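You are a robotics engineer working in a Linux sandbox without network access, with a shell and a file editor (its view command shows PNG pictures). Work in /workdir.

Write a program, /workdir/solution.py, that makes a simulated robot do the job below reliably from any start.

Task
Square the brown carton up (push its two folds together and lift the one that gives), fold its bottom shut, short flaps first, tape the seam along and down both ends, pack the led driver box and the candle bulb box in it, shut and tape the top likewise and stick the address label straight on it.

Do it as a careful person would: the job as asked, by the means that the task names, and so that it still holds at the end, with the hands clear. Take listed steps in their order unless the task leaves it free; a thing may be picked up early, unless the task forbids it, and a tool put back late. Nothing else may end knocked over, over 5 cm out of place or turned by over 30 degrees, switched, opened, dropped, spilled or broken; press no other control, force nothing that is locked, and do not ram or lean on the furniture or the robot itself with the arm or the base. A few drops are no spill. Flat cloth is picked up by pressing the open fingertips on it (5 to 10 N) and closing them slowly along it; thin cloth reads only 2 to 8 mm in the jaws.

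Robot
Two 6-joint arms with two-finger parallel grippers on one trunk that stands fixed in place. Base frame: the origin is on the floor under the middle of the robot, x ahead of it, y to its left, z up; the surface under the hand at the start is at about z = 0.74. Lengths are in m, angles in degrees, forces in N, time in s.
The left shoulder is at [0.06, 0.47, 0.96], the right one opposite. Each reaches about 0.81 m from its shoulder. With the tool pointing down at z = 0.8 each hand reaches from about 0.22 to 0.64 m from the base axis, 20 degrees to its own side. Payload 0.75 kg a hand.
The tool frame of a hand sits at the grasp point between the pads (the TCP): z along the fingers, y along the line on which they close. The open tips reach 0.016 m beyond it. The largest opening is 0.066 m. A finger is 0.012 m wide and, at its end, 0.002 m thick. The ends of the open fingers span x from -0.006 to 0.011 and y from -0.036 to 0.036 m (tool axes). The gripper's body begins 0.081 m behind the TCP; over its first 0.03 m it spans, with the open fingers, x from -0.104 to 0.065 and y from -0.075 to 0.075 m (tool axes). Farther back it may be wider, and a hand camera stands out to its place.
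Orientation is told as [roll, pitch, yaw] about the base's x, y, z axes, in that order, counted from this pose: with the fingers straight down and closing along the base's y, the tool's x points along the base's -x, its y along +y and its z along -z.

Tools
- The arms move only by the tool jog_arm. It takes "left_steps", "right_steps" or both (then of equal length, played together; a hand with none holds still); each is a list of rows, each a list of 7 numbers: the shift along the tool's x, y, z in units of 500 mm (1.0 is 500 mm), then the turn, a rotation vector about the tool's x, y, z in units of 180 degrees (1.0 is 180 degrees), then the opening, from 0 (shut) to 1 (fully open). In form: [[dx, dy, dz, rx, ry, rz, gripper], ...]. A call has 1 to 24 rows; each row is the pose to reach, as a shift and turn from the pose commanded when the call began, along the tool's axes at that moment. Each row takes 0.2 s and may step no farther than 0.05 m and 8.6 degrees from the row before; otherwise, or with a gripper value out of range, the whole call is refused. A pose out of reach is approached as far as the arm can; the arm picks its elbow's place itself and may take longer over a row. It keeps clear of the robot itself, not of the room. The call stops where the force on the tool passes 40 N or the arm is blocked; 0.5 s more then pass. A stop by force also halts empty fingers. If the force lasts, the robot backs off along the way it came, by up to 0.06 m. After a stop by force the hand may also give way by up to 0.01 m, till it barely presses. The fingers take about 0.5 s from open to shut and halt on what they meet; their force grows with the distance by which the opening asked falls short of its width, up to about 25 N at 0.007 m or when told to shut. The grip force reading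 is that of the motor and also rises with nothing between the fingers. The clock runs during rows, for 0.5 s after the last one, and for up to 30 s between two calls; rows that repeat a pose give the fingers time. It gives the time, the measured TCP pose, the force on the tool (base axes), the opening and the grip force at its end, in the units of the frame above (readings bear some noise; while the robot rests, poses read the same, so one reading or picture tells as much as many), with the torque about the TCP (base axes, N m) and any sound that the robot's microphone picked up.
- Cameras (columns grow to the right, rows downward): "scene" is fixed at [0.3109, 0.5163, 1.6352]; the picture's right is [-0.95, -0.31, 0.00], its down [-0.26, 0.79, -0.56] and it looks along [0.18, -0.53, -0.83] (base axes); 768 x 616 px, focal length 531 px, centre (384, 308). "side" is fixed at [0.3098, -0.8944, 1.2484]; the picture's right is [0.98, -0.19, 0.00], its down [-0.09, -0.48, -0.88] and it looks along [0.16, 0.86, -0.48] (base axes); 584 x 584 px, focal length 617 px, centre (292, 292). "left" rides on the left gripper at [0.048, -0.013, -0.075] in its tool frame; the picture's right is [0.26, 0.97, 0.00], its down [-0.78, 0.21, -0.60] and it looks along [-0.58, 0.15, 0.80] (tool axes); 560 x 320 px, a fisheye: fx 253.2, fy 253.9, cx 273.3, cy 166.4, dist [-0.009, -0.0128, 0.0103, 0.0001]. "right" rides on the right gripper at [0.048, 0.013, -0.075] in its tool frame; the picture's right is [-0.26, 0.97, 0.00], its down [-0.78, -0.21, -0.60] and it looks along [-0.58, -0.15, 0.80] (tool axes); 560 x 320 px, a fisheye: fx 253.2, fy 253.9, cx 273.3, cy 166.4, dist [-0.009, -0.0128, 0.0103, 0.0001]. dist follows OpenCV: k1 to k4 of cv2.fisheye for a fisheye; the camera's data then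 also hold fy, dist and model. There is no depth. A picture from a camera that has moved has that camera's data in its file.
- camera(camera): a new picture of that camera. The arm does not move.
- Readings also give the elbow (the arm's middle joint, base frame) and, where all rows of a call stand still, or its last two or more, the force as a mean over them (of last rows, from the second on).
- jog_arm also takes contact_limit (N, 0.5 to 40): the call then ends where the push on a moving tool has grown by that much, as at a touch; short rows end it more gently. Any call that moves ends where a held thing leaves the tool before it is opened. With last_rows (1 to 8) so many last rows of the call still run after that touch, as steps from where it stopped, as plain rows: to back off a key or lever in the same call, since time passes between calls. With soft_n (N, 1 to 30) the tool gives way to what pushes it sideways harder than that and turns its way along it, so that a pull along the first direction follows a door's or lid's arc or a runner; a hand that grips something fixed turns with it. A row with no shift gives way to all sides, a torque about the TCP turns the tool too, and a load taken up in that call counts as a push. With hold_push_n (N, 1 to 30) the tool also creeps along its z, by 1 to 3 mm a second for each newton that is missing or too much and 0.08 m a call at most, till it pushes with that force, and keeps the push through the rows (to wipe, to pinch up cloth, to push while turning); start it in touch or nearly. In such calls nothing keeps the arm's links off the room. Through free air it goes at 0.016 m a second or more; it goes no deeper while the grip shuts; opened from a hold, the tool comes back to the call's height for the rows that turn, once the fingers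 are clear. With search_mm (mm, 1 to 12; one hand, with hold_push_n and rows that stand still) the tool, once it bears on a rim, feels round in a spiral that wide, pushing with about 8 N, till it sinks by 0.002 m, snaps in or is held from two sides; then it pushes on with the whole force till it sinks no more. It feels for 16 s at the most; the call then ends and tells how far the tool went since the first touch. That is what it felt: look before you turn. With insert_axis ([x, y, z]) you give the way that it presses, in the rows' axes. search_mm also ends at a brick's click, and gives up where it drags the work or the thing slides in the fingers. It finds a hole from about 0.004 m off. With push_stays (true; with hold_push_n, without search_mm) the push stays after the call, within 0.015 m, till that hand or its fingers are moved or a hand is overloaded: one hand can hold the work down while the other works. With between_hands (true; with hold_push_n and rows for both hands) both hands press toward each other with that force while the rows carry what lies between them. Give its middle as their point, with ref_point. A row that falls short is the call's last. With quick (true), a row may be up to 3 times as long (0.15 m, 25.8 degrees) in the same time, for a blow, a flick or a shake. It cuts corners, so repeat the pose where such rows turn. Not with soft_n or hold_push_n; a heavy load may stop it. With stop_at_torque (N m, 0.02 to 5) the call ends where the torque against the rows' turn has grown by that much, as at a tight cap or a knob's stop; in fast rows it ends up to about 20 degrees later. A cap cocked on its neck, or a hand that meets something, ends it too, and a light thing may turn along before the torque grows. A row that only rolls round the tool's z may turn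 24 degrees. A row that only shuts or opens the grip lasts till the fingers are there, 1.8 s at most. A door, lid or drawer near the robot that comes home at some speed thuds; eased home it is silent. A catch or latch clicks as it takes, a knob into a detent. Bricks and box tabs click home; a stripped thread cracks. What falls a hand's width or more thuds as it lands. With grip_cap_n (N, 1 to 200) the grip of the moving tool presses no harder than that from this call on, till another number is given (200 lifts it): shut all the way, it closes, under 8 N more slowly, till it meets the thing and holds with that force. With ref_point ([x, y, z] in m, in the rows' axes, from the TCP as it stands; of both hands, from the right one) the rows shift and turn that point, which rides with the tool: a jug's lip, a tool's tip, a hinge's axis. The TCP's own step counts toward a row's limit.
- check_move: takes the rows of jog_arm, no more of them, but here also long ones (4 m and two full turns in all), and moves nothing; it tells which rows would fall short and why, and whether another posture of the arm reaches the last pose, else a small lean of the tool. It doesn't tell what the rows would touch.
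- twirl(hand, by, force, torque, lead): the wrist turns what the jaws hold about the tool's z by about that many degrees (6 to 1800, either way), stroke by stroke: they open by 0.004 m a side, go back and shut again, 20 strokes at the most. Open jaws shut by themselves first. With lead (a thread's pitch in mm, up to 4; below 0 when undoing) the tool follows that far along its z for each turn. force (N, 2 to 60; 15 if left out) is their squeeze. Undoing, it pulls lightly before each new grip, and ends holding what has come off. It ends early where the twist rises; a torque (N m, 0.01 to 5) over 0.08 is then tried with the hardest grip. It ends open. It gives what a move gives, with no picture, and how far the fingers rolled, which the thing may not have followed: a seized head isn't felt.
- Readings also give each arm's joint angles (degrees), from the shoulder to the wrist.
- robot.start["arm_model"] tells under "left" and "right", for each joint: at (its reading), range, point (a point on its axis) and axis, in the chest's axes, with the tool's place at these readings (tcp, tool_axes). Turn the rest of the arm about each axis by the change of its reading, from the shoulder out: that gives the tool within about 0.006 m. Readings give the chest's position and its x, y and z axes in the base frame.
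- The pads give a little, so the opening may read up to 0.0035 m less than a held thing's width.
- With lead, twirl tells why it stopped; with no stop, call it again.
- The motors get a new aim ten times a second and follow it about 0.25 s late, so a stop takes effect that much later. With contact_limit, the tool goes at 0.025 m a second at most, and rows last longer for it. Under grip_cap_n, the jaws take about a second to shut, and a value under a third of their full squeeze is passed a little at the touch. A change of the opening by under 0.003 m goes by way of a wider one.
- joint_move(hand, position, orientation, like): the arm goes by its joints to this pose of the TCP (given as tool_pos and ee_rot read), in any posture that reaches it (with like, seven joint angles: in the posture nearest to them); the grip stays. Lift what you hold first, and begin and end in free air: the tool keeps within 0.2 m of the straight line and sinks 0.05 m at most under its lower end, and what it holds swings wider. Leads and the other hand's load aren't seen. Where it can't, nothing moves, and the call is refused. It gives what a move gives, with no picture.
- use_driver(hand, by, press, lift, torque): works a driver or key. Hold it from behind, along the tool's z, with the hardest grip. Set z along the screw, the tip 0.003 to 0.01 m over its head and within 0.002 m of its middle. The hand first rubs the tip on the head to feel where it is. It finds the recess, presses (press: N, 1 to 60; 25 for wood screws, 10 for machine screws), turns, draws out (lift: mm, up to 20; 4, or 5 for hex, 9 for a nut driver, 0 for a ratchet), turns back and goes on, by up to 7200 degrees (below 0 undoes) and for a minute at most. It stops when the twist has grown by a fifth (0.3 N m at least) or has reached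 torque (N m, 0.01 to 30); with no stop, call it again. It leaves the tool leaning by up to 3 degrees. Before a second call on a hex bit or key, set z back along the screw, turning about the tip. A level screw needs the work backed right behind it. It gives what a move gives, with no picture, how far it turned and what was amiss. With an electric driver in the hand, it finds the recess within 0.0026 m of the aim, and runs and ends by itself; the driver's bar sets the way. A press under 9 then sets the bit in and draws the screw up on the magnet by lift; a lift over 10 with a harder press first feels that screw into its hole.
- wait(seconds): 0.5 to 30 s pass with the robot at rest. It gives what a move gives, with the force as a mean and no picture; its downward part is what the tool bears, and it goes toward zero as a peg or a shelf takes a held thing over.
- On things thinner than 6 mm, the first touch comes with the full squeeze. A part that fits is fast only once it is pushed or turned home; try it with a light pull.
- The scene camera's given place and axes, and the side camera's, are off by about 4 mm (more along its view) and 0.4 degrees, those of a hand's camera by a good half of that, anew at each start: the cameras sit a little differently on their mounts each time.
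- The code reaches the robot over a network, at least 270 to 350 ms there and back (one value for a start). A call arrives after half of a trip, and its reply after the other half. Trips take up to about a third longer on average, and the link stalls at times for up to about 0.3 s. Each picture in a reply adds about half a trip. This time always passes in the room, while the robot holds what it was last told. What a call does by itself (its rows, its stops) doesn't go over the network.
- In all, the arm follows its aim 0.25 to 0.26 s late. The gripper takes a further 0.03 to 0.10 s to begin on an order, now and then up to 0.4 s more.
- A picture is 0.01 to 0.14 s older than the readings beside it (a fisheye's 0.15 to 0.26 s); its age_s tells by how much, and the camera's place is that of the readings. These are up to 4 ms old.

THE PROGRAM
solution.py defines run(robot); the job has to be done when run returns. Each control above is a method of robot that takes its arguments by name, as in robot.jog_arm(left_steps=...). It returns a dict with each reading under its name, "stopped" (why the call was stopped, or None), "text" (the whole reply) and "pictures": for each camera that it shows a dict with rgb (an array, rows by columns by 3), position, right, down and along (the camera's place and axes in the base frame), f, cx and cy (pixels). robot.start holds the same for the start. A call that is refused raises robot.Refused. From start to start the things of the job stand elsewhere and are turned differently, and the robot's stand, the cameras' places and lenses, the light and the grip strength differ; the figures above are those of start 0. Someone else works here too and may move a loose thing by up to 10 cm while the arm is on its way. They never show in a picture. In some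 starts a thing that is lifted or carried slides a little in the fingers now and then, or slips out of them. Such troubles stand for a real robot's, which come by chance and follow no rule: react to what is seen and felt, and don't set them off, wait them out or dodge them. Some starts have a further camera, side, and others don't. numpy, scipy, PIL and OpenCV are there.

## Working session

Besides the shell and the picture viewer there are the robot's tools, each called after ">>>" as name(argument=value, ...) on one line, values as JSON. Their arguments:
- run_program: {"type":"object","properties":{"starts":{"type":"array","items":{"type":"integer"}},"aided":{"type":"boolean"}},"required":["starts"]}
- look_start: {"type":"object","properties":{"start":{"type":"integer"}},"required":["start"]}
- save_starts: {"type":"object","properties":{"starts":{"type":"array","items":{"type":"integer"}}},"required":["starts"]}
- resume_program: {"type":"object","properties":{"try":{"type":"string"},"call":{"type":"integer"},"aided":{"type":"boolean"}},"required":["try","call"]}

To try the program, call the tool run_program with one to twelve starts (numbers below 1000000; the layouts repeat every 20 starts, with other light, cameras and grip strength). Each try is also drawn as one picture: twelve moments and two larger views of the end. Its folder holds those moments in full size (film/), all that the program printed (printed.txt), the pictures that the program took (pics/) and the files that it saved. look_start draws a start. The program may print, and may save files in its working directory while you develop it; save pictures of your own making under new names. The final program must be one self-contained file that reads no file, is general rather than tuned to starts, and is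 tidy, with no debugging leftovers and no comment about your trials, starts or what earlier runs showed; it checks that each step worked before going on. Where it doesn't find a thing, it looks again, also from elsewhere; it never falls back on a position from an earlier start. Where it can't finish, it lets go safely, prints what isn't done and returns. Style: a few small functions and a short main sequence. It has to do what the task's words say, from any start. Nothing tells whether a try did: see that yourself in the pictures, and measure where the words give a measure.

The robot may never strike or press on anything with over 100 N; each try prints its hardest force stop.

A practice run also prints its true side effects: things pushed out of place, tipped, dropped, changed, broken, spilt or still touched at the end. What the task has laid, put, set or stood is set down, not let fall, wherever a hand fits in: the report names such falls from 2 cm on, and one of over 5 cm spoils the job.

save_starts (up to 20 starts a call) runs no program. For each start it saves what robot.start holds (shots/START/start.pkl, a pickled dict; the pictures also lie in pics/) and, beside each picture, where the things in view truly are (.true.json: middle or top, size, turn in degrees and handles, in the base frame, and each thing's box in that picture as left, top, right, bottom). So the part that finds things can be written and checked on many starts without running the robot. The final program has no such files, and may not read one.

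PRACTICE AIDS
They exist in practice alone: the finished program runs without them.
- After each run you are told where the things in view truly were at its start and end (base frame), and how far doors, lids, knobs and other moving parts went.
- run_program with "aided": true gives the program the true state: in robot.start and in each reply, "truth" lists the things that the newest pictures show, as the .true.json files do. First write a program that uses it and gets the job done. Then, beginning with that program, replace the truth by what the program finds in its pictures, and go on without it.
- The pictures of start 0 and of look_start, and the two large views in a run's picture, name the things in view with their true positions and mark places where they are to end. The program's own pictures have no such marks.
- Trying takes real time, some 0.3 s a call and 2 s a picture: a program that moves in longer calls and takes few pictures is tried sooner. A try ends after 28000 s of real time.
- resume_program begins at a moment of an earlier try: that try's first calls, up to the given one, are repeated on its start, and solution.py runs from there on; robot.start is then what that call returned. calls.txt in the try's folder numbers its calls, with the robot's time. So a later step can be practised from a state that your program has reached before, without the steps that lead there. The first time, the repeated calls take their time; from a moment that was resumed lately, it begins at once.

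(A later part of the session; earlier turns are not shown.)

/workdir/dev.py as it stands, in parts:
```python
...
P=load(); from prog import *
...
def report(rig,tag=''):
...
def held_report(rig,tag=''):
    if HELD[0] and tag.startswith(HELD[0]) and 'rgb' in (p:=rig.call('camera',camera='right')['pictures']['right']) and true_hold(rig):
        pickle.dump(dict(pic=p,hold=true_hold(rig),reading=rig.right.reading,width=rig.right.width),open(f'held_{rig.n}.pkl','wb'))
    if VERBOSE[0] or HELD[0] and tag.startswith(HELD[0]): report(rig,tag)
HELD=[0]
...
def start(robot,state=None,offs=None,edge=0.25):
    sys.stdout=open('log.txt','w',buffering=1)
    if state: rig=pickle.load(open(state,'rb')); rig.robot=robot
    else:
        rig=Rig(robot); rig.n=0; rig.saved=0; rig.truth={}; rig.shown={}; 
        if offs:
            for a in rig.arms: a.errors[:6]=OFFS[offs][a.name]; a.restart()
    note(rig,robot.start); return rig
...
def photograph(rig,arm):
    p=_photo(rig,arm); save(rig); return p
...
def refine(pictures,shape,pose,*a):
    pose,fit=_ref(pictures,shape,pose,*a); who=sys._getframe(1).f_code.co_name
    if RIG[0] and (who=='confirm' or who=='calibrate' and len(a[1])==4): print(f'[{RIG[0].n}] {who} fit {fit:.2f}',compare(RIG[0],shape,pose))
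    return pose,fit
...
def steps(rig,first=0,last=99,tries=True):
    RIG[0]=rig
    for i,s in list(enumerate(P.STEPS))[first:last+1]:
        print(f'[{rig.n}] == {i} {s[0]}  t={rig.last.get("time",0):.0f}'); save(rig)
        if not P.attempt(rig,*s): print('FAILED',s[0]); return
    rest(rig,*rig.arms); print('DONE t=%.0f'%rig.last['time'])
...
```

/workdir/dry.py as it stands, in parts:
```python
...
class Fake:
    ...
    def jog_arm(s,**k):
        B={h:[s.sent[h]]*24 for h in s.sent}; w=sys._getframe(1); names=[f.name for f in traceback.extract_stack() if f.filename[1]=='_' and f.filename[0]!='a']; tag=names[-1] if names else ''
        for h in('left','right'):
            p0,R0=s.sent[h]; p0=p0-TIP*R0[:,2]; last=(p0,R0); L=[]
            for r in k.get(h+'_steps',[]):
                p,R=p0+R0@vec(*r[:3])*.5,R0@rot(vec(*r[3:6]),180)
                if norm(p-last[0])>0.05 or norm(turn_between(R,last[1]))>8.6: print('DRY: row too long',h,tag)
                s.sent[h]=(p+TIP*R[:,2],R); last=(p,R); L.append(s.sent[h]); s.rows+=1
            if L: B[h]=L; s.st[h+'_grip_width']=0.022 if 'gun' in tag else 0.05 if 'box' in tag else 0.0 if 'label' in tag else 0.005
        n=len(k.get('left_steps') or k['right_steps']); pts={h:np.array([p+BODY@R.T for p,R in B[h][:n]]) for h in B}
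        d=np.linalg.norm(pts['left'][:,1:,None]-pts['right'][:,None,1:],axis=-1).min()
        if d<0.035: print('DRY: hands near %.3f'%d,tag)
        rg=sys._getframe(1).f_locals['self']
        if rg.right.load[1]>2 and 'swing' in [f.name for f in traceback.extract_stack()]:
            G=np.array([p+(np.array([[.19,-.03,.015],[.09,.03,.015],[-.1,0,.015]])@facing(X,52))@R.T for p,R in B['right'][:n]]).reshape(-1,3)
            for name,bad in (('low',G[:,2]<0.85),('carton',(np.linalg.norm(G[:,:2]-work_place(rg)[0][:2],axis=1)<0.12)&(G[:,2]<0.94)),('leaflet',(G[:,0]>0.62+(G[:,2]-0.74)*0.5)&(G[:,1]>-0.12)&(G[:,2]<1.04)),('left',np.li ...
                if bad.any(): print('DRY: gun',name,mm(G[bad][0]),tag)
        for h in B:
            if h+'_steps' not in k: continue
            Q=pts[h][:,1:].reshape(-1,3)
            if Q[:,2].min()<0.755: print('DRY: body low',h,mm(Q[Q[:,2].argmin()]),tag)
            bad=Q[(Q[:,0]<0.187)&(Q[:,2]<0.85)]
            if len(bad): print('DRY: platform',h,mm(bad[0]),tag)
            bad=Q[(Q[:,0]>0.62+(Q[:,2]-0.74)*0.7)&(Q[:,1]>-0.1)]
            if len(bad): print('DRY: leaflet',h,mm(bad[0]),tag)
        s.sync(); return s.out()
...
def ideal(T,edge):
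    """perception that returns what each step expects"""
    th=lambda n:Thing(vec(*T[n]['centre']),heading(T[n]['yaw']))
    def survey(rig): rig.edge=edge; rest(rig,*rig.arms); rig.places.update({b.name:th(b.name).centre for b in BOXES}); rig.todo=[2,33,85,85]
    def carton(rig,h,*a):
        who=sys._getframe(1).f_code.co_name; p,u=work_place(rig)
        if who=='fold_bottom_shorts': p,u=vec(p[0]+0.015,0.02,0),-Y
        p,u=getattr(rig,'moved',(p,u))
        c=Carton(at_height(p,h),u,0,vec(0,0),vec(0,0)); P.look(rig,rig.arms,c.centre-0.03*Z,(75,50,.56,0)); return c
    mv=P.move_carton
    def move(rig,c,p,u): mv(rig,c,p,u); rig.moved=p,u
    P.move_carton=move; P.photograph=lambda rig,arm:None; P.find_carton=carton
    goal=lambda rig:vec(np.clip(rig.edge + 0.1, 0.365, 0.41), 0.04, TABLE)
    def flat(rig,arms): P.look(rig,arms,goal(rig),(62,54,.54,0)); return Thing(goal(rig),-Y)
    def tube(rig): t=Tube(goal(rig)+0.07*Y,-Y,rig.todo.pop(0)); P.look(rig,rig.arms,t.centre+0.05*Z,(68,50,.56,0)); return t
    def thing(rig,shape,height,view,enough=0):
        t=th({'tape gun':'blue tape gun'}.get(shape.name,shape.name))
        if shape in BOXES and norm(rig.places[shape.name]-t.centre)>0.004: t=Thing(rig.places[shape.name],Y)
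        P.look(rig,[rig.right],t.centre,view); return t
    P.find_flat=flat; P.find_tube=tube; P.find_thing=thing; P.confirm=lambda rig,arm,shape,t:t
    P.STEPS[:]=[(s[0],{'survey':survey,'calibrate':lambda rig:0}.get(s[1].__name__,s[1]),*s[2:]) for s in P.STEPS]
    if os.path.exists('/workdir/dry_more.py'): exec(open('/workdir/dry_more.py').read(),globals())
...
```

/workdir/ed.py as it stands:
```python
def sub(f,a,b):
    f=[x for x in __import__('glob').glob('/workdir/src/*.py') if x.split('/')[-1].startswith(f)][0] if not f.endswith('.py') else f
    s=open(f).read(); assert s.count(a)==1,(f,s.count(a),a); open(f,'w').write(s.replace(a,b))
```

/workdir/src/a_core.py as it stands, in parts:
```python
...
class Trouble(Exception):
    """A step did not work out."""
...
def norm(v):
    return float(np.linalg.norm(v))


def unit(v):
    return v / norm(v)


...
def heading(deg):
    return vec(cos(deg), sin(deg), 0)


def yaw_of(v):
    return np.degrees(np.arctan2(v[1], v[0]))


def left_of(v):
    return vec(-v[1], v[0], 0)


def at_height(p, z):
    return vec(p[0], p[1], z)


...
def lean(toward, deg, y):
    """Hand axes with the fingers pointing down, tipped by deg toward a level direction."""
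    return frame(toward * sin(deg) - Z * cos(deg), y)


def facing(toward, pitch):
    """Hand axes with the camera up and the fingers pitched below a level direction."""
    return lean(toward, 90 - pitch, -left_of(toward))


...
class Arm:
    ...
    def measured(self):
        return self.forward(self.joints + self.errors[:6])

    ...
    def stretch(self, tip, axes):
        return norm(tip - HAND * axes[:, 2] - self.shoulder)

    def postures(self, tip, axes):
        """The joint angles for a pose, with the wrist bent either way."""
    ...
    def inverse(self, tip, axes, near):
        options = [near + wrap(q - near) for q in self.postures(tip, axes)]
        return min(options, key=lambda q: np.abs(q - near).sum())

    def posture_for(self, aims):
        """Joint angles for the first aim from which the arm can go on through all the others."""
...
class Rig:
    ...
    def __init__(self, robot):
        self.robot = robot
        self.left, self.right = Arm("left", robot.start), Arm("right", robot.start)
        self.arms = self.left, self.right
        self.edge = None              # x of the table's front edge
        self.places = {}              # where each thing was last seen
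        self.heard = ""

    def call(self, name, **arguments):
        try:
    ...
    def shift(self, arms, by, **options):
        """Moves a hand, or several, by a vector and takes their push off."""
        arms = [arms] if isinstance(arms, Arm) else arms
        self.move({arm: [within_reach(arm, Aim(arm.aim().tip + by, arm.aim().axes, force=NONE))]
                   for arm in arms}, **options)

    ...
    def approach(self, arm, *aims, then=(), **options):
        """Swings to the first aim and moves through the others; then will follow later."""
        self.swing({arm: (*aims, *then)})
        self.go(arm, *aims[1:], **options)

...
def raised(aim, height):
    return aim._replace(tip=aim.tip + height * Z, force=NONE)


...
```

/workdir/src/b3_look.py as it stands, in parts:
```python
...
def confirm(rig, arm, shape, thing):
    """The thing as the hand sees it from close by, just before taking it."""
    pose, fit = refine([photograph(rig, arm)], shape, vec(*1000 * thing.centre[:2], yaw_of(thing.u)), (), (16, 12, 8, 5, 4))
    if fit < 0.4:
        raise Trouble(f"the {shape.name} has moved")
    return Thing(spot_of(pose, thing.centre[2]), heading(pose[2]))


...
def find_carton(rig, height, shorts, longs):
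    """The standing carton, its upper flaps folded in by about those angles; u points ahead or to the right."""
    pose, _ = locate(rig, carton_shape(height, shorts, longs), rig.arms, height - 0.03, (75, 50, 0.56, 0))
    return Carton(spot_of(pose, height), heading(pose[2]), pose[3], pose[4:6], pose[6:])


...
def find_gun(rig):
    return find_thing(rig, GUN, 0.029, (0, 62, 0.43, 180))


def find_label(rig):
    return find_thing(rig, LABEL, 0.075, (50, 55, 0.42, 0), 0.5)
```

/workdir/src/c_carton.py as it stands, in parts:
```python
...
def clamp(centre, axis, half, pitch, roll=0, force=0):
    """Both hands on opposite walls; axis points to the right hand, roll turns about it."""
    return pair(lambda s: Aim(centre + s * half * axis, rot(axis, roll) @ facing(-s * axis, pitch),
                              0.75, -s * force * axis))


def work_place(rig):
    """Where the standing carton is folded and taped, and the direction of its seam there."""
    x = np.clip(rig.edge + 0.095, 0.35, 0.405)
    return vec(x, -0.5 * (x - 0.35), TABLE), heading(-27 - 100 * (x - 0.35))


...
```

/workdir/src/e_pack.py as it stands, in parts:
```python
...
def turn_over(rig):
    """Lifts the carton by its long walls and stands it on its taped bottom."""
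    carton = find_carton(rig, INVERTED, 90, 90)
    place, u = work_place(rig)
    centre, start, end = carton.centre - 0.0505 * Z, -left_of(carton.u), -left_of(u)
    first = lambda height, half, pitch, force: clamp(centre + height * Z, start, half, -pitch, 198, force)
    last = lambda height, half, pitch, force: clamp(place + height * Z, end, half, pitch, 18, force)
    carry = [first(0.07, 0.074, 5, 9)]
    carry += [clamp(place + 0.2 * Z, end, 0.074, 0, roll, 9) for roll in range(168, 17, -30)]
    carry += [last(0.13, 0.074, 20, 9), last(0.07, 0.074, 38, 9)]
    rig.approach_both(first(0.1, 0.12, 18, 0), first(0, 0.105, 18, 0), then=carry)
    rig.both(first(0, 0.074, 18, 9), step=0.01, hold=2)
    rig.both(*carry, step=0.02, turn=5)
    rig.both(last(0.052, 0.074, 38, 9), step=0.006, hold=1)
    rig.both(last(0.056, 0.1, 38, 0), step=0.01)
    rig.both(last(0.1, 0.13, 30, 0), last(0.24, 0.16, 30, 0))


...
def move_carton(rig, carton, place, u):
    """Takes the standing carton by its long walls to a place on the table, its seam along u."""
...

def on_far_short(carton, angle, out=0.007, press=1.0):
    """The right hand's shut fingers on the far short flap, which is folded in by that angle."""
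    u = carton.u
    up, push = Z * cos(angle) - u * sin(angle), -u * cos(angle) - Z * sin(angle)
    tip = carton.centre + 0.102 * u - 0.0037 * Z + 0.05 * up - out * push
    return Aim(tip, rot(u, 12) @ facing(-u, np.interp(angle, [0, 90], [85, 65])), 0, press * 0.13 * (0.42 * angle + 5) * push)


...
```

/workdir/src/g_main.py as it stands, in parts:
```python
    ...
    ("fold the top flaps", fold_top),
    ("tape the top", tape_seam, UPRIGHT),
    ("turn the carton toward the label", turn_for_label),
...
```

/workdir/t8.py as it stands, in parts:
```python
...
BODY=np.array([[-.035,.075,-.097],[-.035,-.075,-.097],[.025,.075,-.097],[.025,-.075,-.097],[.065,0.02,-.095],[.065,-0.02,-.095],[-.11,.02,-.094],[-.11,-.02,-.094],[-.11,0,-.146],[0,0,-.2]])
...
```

View /workdir/v/a.png

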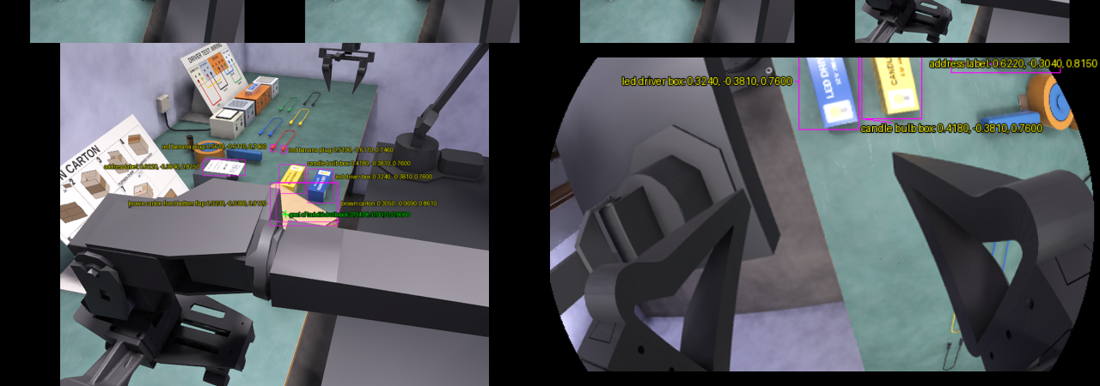

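```bash
cd /workdir && cp src/d_tape.py old_d_tape.py && cat > src/d_tape.py <<'E'


# ---------------------------------------------------------------- taping

# In the gun's own axes (x from the handle to the head, z along the roll's axle), from its middle.
ROLLER, GUN_GRASP = vec(0.141, -0.050, 0), vec(-0.045, -0.017, -0.021)
ROLLER_RADIUS = 0.0125

# The gun in the jaws: where the fingertips are on it, their angle to its handle, and how far
# the roller's push pries it round between them.
Hold = namedtuple("Hold", "tip pivot pry")


def in_hand(arm, pose):
    """The gun's origin and axes from the fingertips' x and z on it in mm, the pivot, the pry and its twist."""
    tip, axes = arm.measured()
    gun = axes @ rot(Z, pose[4]) @ facing(X, pose[2]).T @ rot(Z, pose[3])
    return tip - gun @ vec(pose[0] / 1000, GUN_GRASP[1], 0.029 + pose[1] / 1000), gun


def check_hold(rig):
    """Brings the hold on the gun up to date from a picture of it."""
    arm, hold = rig.right, rig.hold
    if not 0.015 < arm.width < 0.035:
        raise Trouble("the tape gun is not in the jaws")
    shape = GUN._replace(parts=lambda *angles: GUN.parts(), angles=(0, 0), spread=(4, 3), place=partial(in_hand, arm))
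    pictures = [photograph(rig, arm)]
    pose, fit = max((refine(pictures, shape, vec(*1000 * hold.tip[::2], hold.pivot + more, 0, 0), (), (24, 16, 10, 6, 4))
                     for more in (-9, 0, 9)), key=lambda result: result[1])
    if fit > 0.28:
        rig.hold = hold = hold._replace(tip=vec(pose[0] / 1000, GUN_GRASP[1], pose[1] / 1000), pivot=pose[2])
    axes = facing(X, hold.pivot)
    arm.contact, arm.load = axes.T @ (ROLLER - hold.tip), (axes.T @ (0.02 * X - hold.tip), 3.0)
    report(rig, "hold %.2f %s" % (fit, pose.round().astype(int).tolist()))


def gun_aim(rig, roller, way, slope, force=NONE):
    """The hand for the roller at a point, with the handle rising at that slope along the tape's way."""
    tip, pivot, pry = rig.hold
    x, y = -way * cos(slope) - Z * sin(slope), -way * sin(slope) + Z * cos(slope)
    for skew in range(16):
        gun = rot(y, -skew) @ np.c_[x, y, np.cross(x, y)]
        aim = Aim(roller + gun @ (tip - ROLLER), gun @ rot(Z, -pry) @ facing(X, pivot), 0, force)
        if rig.right.stretch(aim.tip, aim.axes) < REACH:
            break
    return aim


def feel_pry(rig, point, normal):
    """Reckons the pry from where the hand is, given that the roller bears on a face."""
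    tip, axes = rig.right.measured()
    gap = lambda pry: (tip + axes @ facing(X, rig.hold.pivot).T @ rot(Z, pry) @ (ROLLER - rig.hold.tip) - point) @ normal
    rig.hold = rig.hold._replace(pry=min(np.arange(-14, 14, 0.5), key=lambda pry: abs(gap(pry) - ROLLER_RADIUS)))


def roll(rig, edge, way, pry, *strokes, step=0.007, **options):
    """Takes the roller through strokes: how far along and above an edge it is, the slope, and its push and lift."""
    rig.hold = rig.hold if pry is None else rig.hold._replace(pry=pry)
    rig.go(rig.right, *[gun_aim(rig, edge + along * way + up * Z, way, slope, push * way + lift * Z)
                        for along, up, slope, push, lift in strokes], step=step, **options)
    report(rig, str(strokes[-1]))


def gun_grasp(arm, gun, along=GUN_GRASP[0]):
    """The open hand round the gun's handle, turned a little if the wrist would be at its stop."""
    for yaw in (0, 3, -3, 6, -6, 9, -9, 12, -12):
        aim = Aim(gun.centre + rot(Z, yaw_of(gun.u)) @ vec(along, *GUN_GRASP[1:]), facing(rot(Z, yaw) @ gun.u, 62), 0.8)
        if abs(arm.postures(aim.tip, aim.axes)[0][5]) < HIGH[5] - 9:
            break
    return aim


def over_gun(arm, grasp):
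    """The way from where the gun is gripped up and back toward the shoulder."""
    back = unit(at_height(arm.shoulder - grasp.tip, 0))
    return [grasp._replace(tip=grasp.tip + out * back + up * Z) for out, up in ((0, 0.09), (0.02, 0.16), (0.1, 0.28))]


def grip_gun(rig):
    """Grips the tape gun by its handle and returns where it lies."""
    arm, gun = rig.right, find_gun(rig)
    grasp = gun_grasp(arm, gun)
    rig.approach(arm, *over_gun(arm, grasp)[1::-1], then=[grasp], hold=1)
    gun = confirm(rig, arm, GUN, gun)
    grasp = gun_grasp(arm, gun)
    rig.go(arm, grasp._replace(tip=grasp.tip - 0.045 * grasp.axes[:, 2]), grasp, step=0.012, hold=1)
    rig.go(arm, Aim(grip=0), hold=3)
    rig.hold = Hold(GUN_GRASP, 62, 0)
    if not 0.015 < arm.width < 0.03:
        raise Trouble("the tape gun is not in the jaws")
    return gun


def lift_gun(rig):
    """Lifts the gun, whose head sinks till its handle lies well between the fingers."""
    arm = rig.right
    rig.hold, arm.load = Hold(GUN_GRASP + 0.006 * Z, 38, 0), (vec(0.035, 0, 0.055), 3.0)
    rig.go(arm, *over_gun(arm, arm.aim()), step=0.018)
    check_hold(rig)


def return_gun(rig, gun):
    """Lays the tape gun where it was."""
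    arm = rig.right
    grasp = gun_grasp(arm, gun, rig.hold.tip[0] - 0.004)._replace(grip=0)
    rig.approach(arm, *over_gun(arm, grasp)[::-1], step=0.02)
    arm.contact, arm.load = NONE, (NONE, 0.0)
    rig.go(arm, raised(grasp, 0.004), step=0.008, hold=1)
    rig.go(arm, Aim(grip=0.8), hold=2)
    rig.shift(arm, 0.01 * Z - 0.06 * grasp.axes[:, 2], step=0.015)
    rig.shift(arm, 0.12 * Z)


def hold_seam(rig, carton):
    """Presses both long flaps shut with the left fingers astride the seam, toward its near end."""
    toward = rot(Z, -14) @ carton.u
    spot = Aim(carton.centre - 0.053 * carton.u + 0.008 * Z, facing(toward, 55), 1)
    rig.approach(rig.left, raised(spot, 0.09), raised(spot, 0.045))
    rig.go(rig.left, spot._replace(grip=0.85, force=-16 * Z), step=0.008, hold=1)
    if rig.left.measured()[0][2] > spot.tip[2] + 0.006:
        raise Trouble("the long flaps do not shut")


def hold_beside_seam(rig, carton):
    """Moves the left hand out of the gun's way, to press on the left flap alone."""
    inward = -left_of(carton.u)
    spot = Aim(carton.centre - 0.05 * inward + 0.008 * Z, lean(inward, 52, left_of(inward)), 0.7)
    aside = spot._replace(tip=spot.tip - 0.06 * inward + 0.03 * Z)
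    rig.shift(rig.left, 0.025 * Z)
    rig.go(rig.left, Aim(rig.left.aim().tip - 0.1 * inward), aside, raised(spot, 0.015), raised(spot, 0.004))
    rig.go(rig.left, spot._replace(force=-16 * Z), hold=1)


def roll_up_far_wall(rig, edge, way, push):
    """Sticks the tape's end on the far wall and rolls it up to the edge; tells whether tape ran."""
    rig.hold = rig.hold._replace(pry=0)
    rig.approach(rig.right, *[gun_aim(rig, edge - 0.025 * way + up * Z, way, 68) for up in (0.07, 0.03)],
                 then=[gun_aim(rig, edge + 0.2 * way, way, 45)], step=0.015)
    check_hold(rig)
    rig.heard = ""
    roll(rig, edge, way, 0, (-0.025, 0, 74, 0, 0), (-0.022, -0.047, 76, 0, 0), step=0.012)
    roll(rig, edge, way, 2, (-ROLLER_RADIUS, -0.047, 76, push, 0), hold=1)
    for up in (-0.047, -0.028, -0.006):
        feel_pry(rig, edge, -way)
        roll(rig, edge, way, None, (-ROLLER_RADIUS, up, 76, push, 1))
    roll(rig, edge, way, rig.hold.pry - 1, (-0.011, 0.007, 72, 3, 0))
    return "rip" in rig.heard


def roll_along(rig, edge, way, *spots):
    """Rolls the tape along the top, to so far from the far edge."""
    for along in spots:
        roll(rig, edge, way, None, (along, ROLLER_RADIUS, np.interp(along, (0, 0.2), (58, 44)), 1.5, -6), step=0.01)
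        check_hold(rig)
        feel_pry(rig, edge, Z)


def roll_down_near_wall(rig, edge, way):
    """Rolls the tape down the near wall and cuts it by tipping the blade in."""
    roll(rig, edge, way, 0, (0.008, 0.014, 38, 1, -1), (0.02, 0.002, 30, 0, 0), (0.02, -0.012, 26, 0, 0))
    check_hold(rig)
    roll(rig, edge, way, -2, (ROLLER_RADIUS, -0.012, 26, -5, 0), hold=1)
    for up in (-0.012, -0.03, -0.048):
        feel_pry(rig, edge, way)
        roll(rig, edge, way, None, (ROLLER_RADIUS, up, 26, -5.5, 0))
    rig.heard = ""
    for slope in range(40, 65, 4):
        feel_pry(rig, edge, way)
        roll(rig, edge, way, None, (ROLLER_RADIUS, -0.048, slope, -3.5, 0), turn=3, hold=1)
        if "snap" in rig.heard:
            break
    roll(rig, edge, way, -2, (0.03, -0.04, 52, 0, 0), (0.03, 0.04, 54, 0, 0), (0, 0.06, 56, 0, 0), step=0.015)
    check_hold(rig)


def lay_tape(rig, carton):
    """Runs the gun up the far wall, along the seam and down the near wall."""
    way = -carton.u
    far, near = [carton.centre + s * 0.1037 * way + 0.0037 * Z for s in (-1, 1)]
    rig.ref = far, way
    for push in (5, 6.5, 8):
        if roll_up_far_wall(rig, far, way, push):
            break
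    else:
        raise Trouble("the tape does not stick on the far wall")
    roll(rig, far, way, 1.5, (-0.003, 0.016, 66, 1.5, -1), (0.006, 0.014, 60, 1.5, -2))
    roll_along(rig, far, way, 0.014, 0.05, 0.09)
    hold_beside_seam(rig, carton)
    roll_along(rig, far, way, 0.145, 0.2)
    rig.ref = near, way
    roll_down_near_wall(rig, near, way)


def tape_seam(rig, height):
    """Tapes the upper seam, from down the far wall to down the near one."""
    carton = find_carton(rig, height, 95, 48)
    hold_seam(rig, carton)
    gun = grip_gun(rig)
    try:
        lift_gun(rig)
        lay_tape(rig, carton)
        rig.shift(rig.left, 0.04 * Z + 0.08 * left_of(carton.u))
    finally:
        return_gun(rig, gun)
    rig.shift(rig.left, 0.06 * Z)
E
python3 - <<'E'
from ed import sub
sub('a','''        self.heard = ""

    def call''','''        self.hold = None              # how the tape gun sits in the jaws
        self.heard = ""

    def call''')
sub('c','''    x = np.clip(rig.edge + 0.095, 0.35, 0.405)
    return vec(x, -0.5 * (x - 0.35), TABLE), heading(-27 - 100 * (x - 0.35))''','''    x = np.clip(rig.edge + 0.095, 0.35, 0.405)
    return vec(x, 0.015 - 1.1 * (x - 0.35), TABLE), heading(-17 - 200 * (x - 0.35))''')
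sub('/workdir/dry.py',"P.find_flat=flat;","P.refine=lambda pictures,shape,pose,*a:(vec(-45,-12,float(os.environ.get('PIV',36)),0,0),1); P.find_flat=flat;")
sub('/workdir/dry.py',"0.022 if 'gun' in tag else","0.022 if 'tape_seam' in names else")
sub('/workdir/dry.py',"facing(X,52)","facing(X,36)")
sub('/workdir/dev.py',"if HELD[0] and tag.startswith(HELD[0]) and 'rgb'","if HELD[0] and tag.startswith(HELD[0]) and tag[0]!='h' and 'rgb'")
E
cat > exp.py <<'E'
def main(robot):
    rig=start(robot); steps(rig)
E
for l in 10 0; do G='.' python3 dry.py $l | cut -c1-170 | grep -v "return_gun', \|'grip_gun', 'approach" | awk '!s[$0]++' | head -30; done
```

```text
DRY: ['attempt', 'fold_bottom_shorts'] right q4 67 margin 19 stretch 0.589 [55, 28, 81, -7, 67, 57] [49, 51, 40, 3, 82, -25]
DRY: ['attempt', 'fold_bottom_shorts'] right q4 82 margin 19 stretch 0.587 [49, 51, 40, 3, 82, -25] [49, 51, 40, 3, 82, -25]
DRY: ['attempt', 'fold_bottom_shorts'] right q4 82 margin 17 stretch 0.598 [49, 51, 40, 3, 82, -25] [48, 53, 29, 3, 91, -25]
DRY: ['fold_bottom_shorts', 'shift'] right q4 72 margin 17 stretch 0.598 [48, 53, 29, 3, 91, -25] [48, 34, 51, 4, 72, -26]
DRY: ['tape_seam', 'grip_gun'] right q4 18 margin 5 stretch 0.459 [-3, 30, 93, 6, 30, 170] [-3, 41, 94, 9, 18, 166]
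DRY: ['tape_seam', 'lift_gun'] right q4 18 margin 3 stretch 0.459 [-3, 41, 94, 9, 18, 166] [-3, -1, 99, 4, 54, 172]
DRY: ['tape_seam', 'return_gun'] right q4 18 margin 5 stretch 0.455 [-3, 29, 94, 6, 29, 170] [-3, 39, 95, 9, 18, 166]
tape the bottom: the right hand cannot reach there
DRY: ['attempt', 'withdraw'] right q4 42 margin 4 stretch 0.453 [-3, 16, 94, 5, 42, 171] [-3, 16, 94, 5, 42, 171]
DRY: ['withdraw', 'shift'] right q4 42 margin 4 stretch 0.455 [-3, 16, 94, 5, 42, 171] [-4, 10, 94, 4, 48, 171]
DRY: ['withdraw', 'shift'] right q4 48 margin 3 stretch 0.497 [-4, 10, 94, 4, 48, 171] [-4, 8, 81, 4, 63, 172]
FAILED tape the bottom ok 2214 rows
DRY: ['pick_box', 'approach'] right q4 76 margin 19 stretch 0.588 [42, 48, 39, 0, 93, -116] [42, 51, 53, 0, 76, -116]
DRY: ['tape_seam', 'lift_gun'] right q4 32 margin 7 stretch 0.539 [2, 53, 67, -9, 32, -163] [3, 15, 78, -6, 59, -168]
tape the bottom: the right hand cannot reach there
DRY: ['withdraw', 'shift'] right q4 57 margin 7 stretch 0.565 [3, 26, 70, -6, 57, -167] [3, 27, 54, -6, 72, -168]
FAILED tape the bottom ok 2250 rows
```

```bash
cd /workdir && python3 - <<'E'
from ed import sub
sub('c','''vec(x, 0.015 - 1.1 * (x - 0.35), TABLE), heading(-17 - 200 * (x - 0.35))''','''vec(x, -0.02 - 0.75 * (x - 0.35), TABLE), heading(-22 - 100 * (x - 0.35))''')
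sub('d','rot(y, -skew)','rot(y, skew)')
E
for l in 10 0; do G='.' python3 dry.py $l | cut -c1-170 | grep -v "return_gun', \|'grip_gun'\|lift_gun" | awk '!s[$0]++' | head -30; done
```

```text
DRY: ['tape_seam', 'return_gun'] right q4 18 margin 5 stretch 0.455 [-3, 29, 94, 6, 29, 170] [-3, 39, 95, 9, 18, 166]
DRY: ['attempt', 'turn_over'] right q4 31 margin 5 stretch 0.289 [50, 23, 140, -14, -57, -15] [56, 23, 134, 3, -31, 156]
turn the carton over: the right arm cannot take that pose
DRY: platform right [183 -199 843] withdraw
DRY: ['withdraw', 'shift'] right q4 2 margin 5 stretch 0.323 [55, 14, 147, 1, -34, 157] [55, -23, 127, -1, 22, 159]
FAILED turn the carton over ok 2614 rows
DRY: ['pick_box', 'approach'] right q4 76 margin 19 stretch 0.588 [42, 48, 39, 0, 93, -116] [42, 51, 53, 0, 76, -116]
DRY: ['attempt', 'turn_over'] right q4 32 margin 4 stretch 0.288 [43, 23, 140, -17, -57, -14] [50, 23, 134, -1, -32, 158]
turn the carton over: the right arm cannot take that pose
FAILED turn the carton over ok 2550 rows
```

```bash
cd /workdir && python3 - <<'E'
from ed import sub
sub('c','''    """Where the standing carton is folded and taped, and the direction of its seam there."""
    x = np.clip(rig.edge + 0.095, 0.35, 0.405)
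    return vec(x, -0.02 - 0.75 * (x - 0.35), TABLE), heading(-22 - 100 * (x - 0.35))
''','''    """Where the standing carton is packed, and the direction of its seam there."""
    x = np.clip(rig.edge + 0.095, 0.35, 0.405)
    return vec(x, -0.5 * (x - 0.35), TABLE), heading(-27 - 100 * (x - 0.35))


def taping_place(rig):
    place, u = work_place(rig)
    return place - 0.025 * Y, rot(Z, 5) @ u
''')
sub('c','''    place, u = work_place(rig)
    turn = wrap''','''    place, u = taping_place(rig)
    turn = wrap''')
sub('e','''def on_far_short(''','''def turn_for_taping(rig):
    """Moves the carton to where the gun reaches all of it and keeps off the label."""
    place, u = taping_place(rig)
    if norm(at_height(find_label(rig).centre, TABLE) - place - 0.14 * u) < 0.11:
        place, u = place + vec(-0.005, 0.05, 0), rot(Z, 5) @ u
    move_carton(rig, find_carton(rig, UPRIGHT, 92, 48), place, u)


def on_far_short(''')
sub('g','''    ("tape the top",''','''    ("turn the carton for taping", turn_for_taping),
    ("tape the top",''')
sub('/workdir/dry.py',"        p,u=getattr(rig,'moved',(p,u))\n","        elif h>0.88: p,u=taping_place(rig)\n        p,u=getattr(rig,'moved',(p,u))\n")
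E
for l in 15 0; do G='.' python3 dry.py $l | cut -c1-170 | grep -v "return_gun', \|'grip_gun'\|lift_gun" | awk '!s[$0]++' | head -30; done
```

```text
DRY: ['tape_seam', 'return_gun'] right q4 18 margin 5 stretch 0.455 [-3, 29, 94, 6, 29, 170] [-3, 39, 95, 9, 18, 166]
DRY: platform right [184 -153 828] turn_over
DRY: platform left [153 109 847] hold_seam
DRY: gun carton [267 50 928] return_gun
DRY: platform right [183 28 847] lay_label ok 4464 rows
DRY: ['pick_box', 'approach'] right q4 76 margin 19 stretch 0.588 [42, 48, 39, 0, 93, -116] [42, 51, 53, 0, 76, -116]
DRY: ['attempt', 'turn_over'] right q4 10 margin 18 stretch 0.288 [57, 26, 134, 17, -35, 151] [54, -17, 144, 28, -10, 135]
DRY: ['move_carton', 'approach_both'] left q4 91 margin 3 stretch 0.565 [23, 53, 55, 69, 97, -92] [25, 67, 53, 70, 91, -103]
DRY: ['turn_for_taping', 'move_carton'] left q4 89 margin 3 stretch 0.565 [25, 67, 53, 70, 91, -103] [28, 66, 54, 71, 89, -103]
DRY: ['turn_for_taping', 'move_carton'] left q4 82 margin 4 stretch 0.564 [28, 66, 54, 71, 89, -103] [30, 64, 60, 75, 82, -104]
DRY: ['turn_for_taping', 'move_carton'] left q4 82 margin 6 stretch 0.551 [30, 64, 60, 75, 82, -104] [27, 63, 61, 73, 84, -105]
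DRY: ['turn_for_taping', 'move_carton'] left q4 84 margin 7 stretch 0.550 [27, 63, 61, 73, 84, -105] [24, 47, 62, 71, 91, -92]
DRY: gun carton [342 -23 937] return_gun
DRY: ['move_carton', 'approach_both'] left q4 84 margin 7 stretch 0.550 [25, 49, 63, 72, 89, -94] [27, 63, 61, 73, 84, -105]
DRY: ['turn_for_label', 'move_carton'] left q4 82 margin 6 stretch 0.551 [27, 63, 61, 73, 84, -105] [30, 64, 60, 75, 82, -104]
DRY: ['turn_for_label', 'move_carton'] left q4 66 margin 6 stretch 0.551 [30, 64, 60, 75, 82, -104] [19, 35, 138, 123, 69, -155]
DRY: ['turn_for_label', 'move_carton'] right q4 59 margin 1 stretch 0.573 [36, 36, 133, 144, 64, -155] [37, 69, 49, 79, 74, -96]
DRY: ['turn_for_label', 'move_carton'] right q4 74 margin 1 stretch 0.573 [37, 69, 49, 79, 74, -96] [34, 67, 52, 78, 76, -98]
DRY: ['turn_for_label', 'move_carton'] right q4 76 margin 3 stretch 0.567 [34, 67, 52, 78, 76, -98] [31, 50, 57, 74, 82, -86] ok 4301 rows
```

```bash
cd /workdir && cat > t9.py <<'E'
from t8 import *
arms=Arm('left',st),Arm('right',st)
class R: pass
def moves():
    for edge in(0.245,0.295,0.31):
        R.edge=edge; w=work_place(R); t=taping_place(R); t2=(t[0]+vec(-0.005,0.05,0),rot(Z,5)@t[1]); l=(vec(w[0][0],0.12,TABLE),heading(22))
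        yield 'tape',w,t; yield 'tape',w,t2; yield 'label',t,l; yield 'label',t2,l
def score(pitch,roll,kind):
    m=999;L=0;plat=9;q4=99;low=9
    for k,(p0,u0),(p1,u1) in moves():
        if k!=kind: continue
        hold=lambda p,u,up,half:clamp(at_height(p,UPRIGHT-0.035+up),-left_of(u),half,pitch,roll,0)
        seq=[hold(p0,u0,.13,.12),hold(p0,u0,0,.1),hold(p0,u0,0,.074)]+[hold(p0+(p1-p0)*t,unit(u0+(u1-u0)*t),0,.074) for t in(.25,.5,.75,1)]+[hold(p1,u1,0,.1),hold(p1,u1,.15,.13)]
        for i,a in enumerate(arms):
            aims=[s[i] for s in seq]; L=max(L,*[a.stretch(x.tip,x.axes) for x in aims])
            if L>0.6: return -99,L,0,0,0
            q=a.posture_for(aims); Q=[q]
            for x in aims: Q.append(a.inverse(x.tip,x.axes,Q[-1])); B=x.tip+BODY@x.axes.T; low=min(low,B[:,2].min()); plat=min(plat,np.maximum(B[:,0]-0.18,B[:,2]-0.83).min())
            Q=np.array(Q); m=min(m,(Q-LOW).min(),(HIGH-Q).min()); q4=min(q4,abs(Q[:,4]).min())
    return round(m),round(L*1e3),round(q4),round(plat*1e3),round(low*1e3)
for kind in('tape','label'):
  for roll in(140,162,180,200,0,25,-25):
    print(kind,roll,[(p,*score(-p if roll>90 else p,roll,kind)) for p in(18,30,42,50)])
E
python3 t9.py | tr -d ',' | sed 's/np.float64//g'
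```

```text
tape 140 [(18 -99 0.6135677967045777 0 0 0) (30 -99 0.6102845305720095 0 0 0) (42 -99 0.6350132398305448 0 0 0) (50 -99 0.6500519309199482 0 0 0)]
tape 162 [(18 -4 590 44 17 771) (30 -99 0.6015282517411579 0 0 0) (42 -99 0.6156187764212626 0 0 0) (50 -99 0.6018436433341622 0 0 0)]
tape 180 [(18 3 569 40 12 776) (30 8 570 18 14 800) (42 13 573 9 25 824) (50 15 577 6 37 839)]
tape 200 [(18 7 547 39 12 771) (30 15 532 16 10 793) (42 14 524 4 7 816) (50 23 520 10 8 831)]
tape 0 [(18 3 569 40 11 733) (30 7 570 18 12 760) (42 -113 573 9 17 790) (50 -139 577 6 30 810)]
tape 25 [(18 4 543 39 5 732) (30 8 523 17 10 756) (42 -48 511 5 6 783) (50 -24 506 15 4 801)]
tape -25 [(18 -8 598 46 16 732) (30 -99 0.6129630141038535 0 0 0) (42 -99 0.6069222849584198 0 0 0) (50 -99 0.6185688814730205 0 0 0)]
label 140 [(18 -99 0.6083317714361567 0 0 0) (30 -99 0.621915065569901 0 0 0) (42 -99 0.6187455369287834 0 0 0) (50 -99 0.6379153777349811 0 0 0)]
label 162 [(18 -3 585 48 31 771) (30 -4 597 38 38 794) (42 -99 0.6023858622346034 0 0 0) (50 -99 0.6183209803448136 0 0 0)]
label 180 [(18 4 565 43 26 776) (30 8 565 26 27 800) (42 10 574 18 30 824) (50 10 584 12 37 839)]
label 200 [(18 8 544 42 17 771) (30 14 530 20 23 793) (42 19 525 1 19 816) (50 21 530 5 18 831)]
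label 0 [(18 4 565 43 24 733) (30 8 565 26 25 760) (42 10 574 18 27 790) (50 10 584 12 30 810)]
label 25 [(18 4 539 43 17 732) (30 -7 522 21 15 756) (42 -70 514 5 18 783) (50 -81 516 8 16 801)]
label -25 [(18 -6 593 50 30 732) (30 -99 0.6095010546679555 0 0 0) (42 -99 0.6179987065470145 0 0 0) (50 -99 0.6035465783541669 0 0 0)]
```

```bash
cd /workdir && python3 - <<'E'
from ed import sub
sub('e','half, -18, 162, force)','half, -29, 192, force)')
E
cat > exp.py <<'E'
def main(robot):
    rig=start(robot); HELD[0]=('hold','(-0.0125, -0.047','(-0.0125, -0.006','(0.0125, -0.012, 26, -5.5','(0.0125, -0.048')
    steps(rig)
E
G='carton|FAIL' python3 dry.py 0 | cut -c1-170 | tail -5
```

```text
DRY: gun carton [342 -23 937] return_gun ok 4424 rows
```

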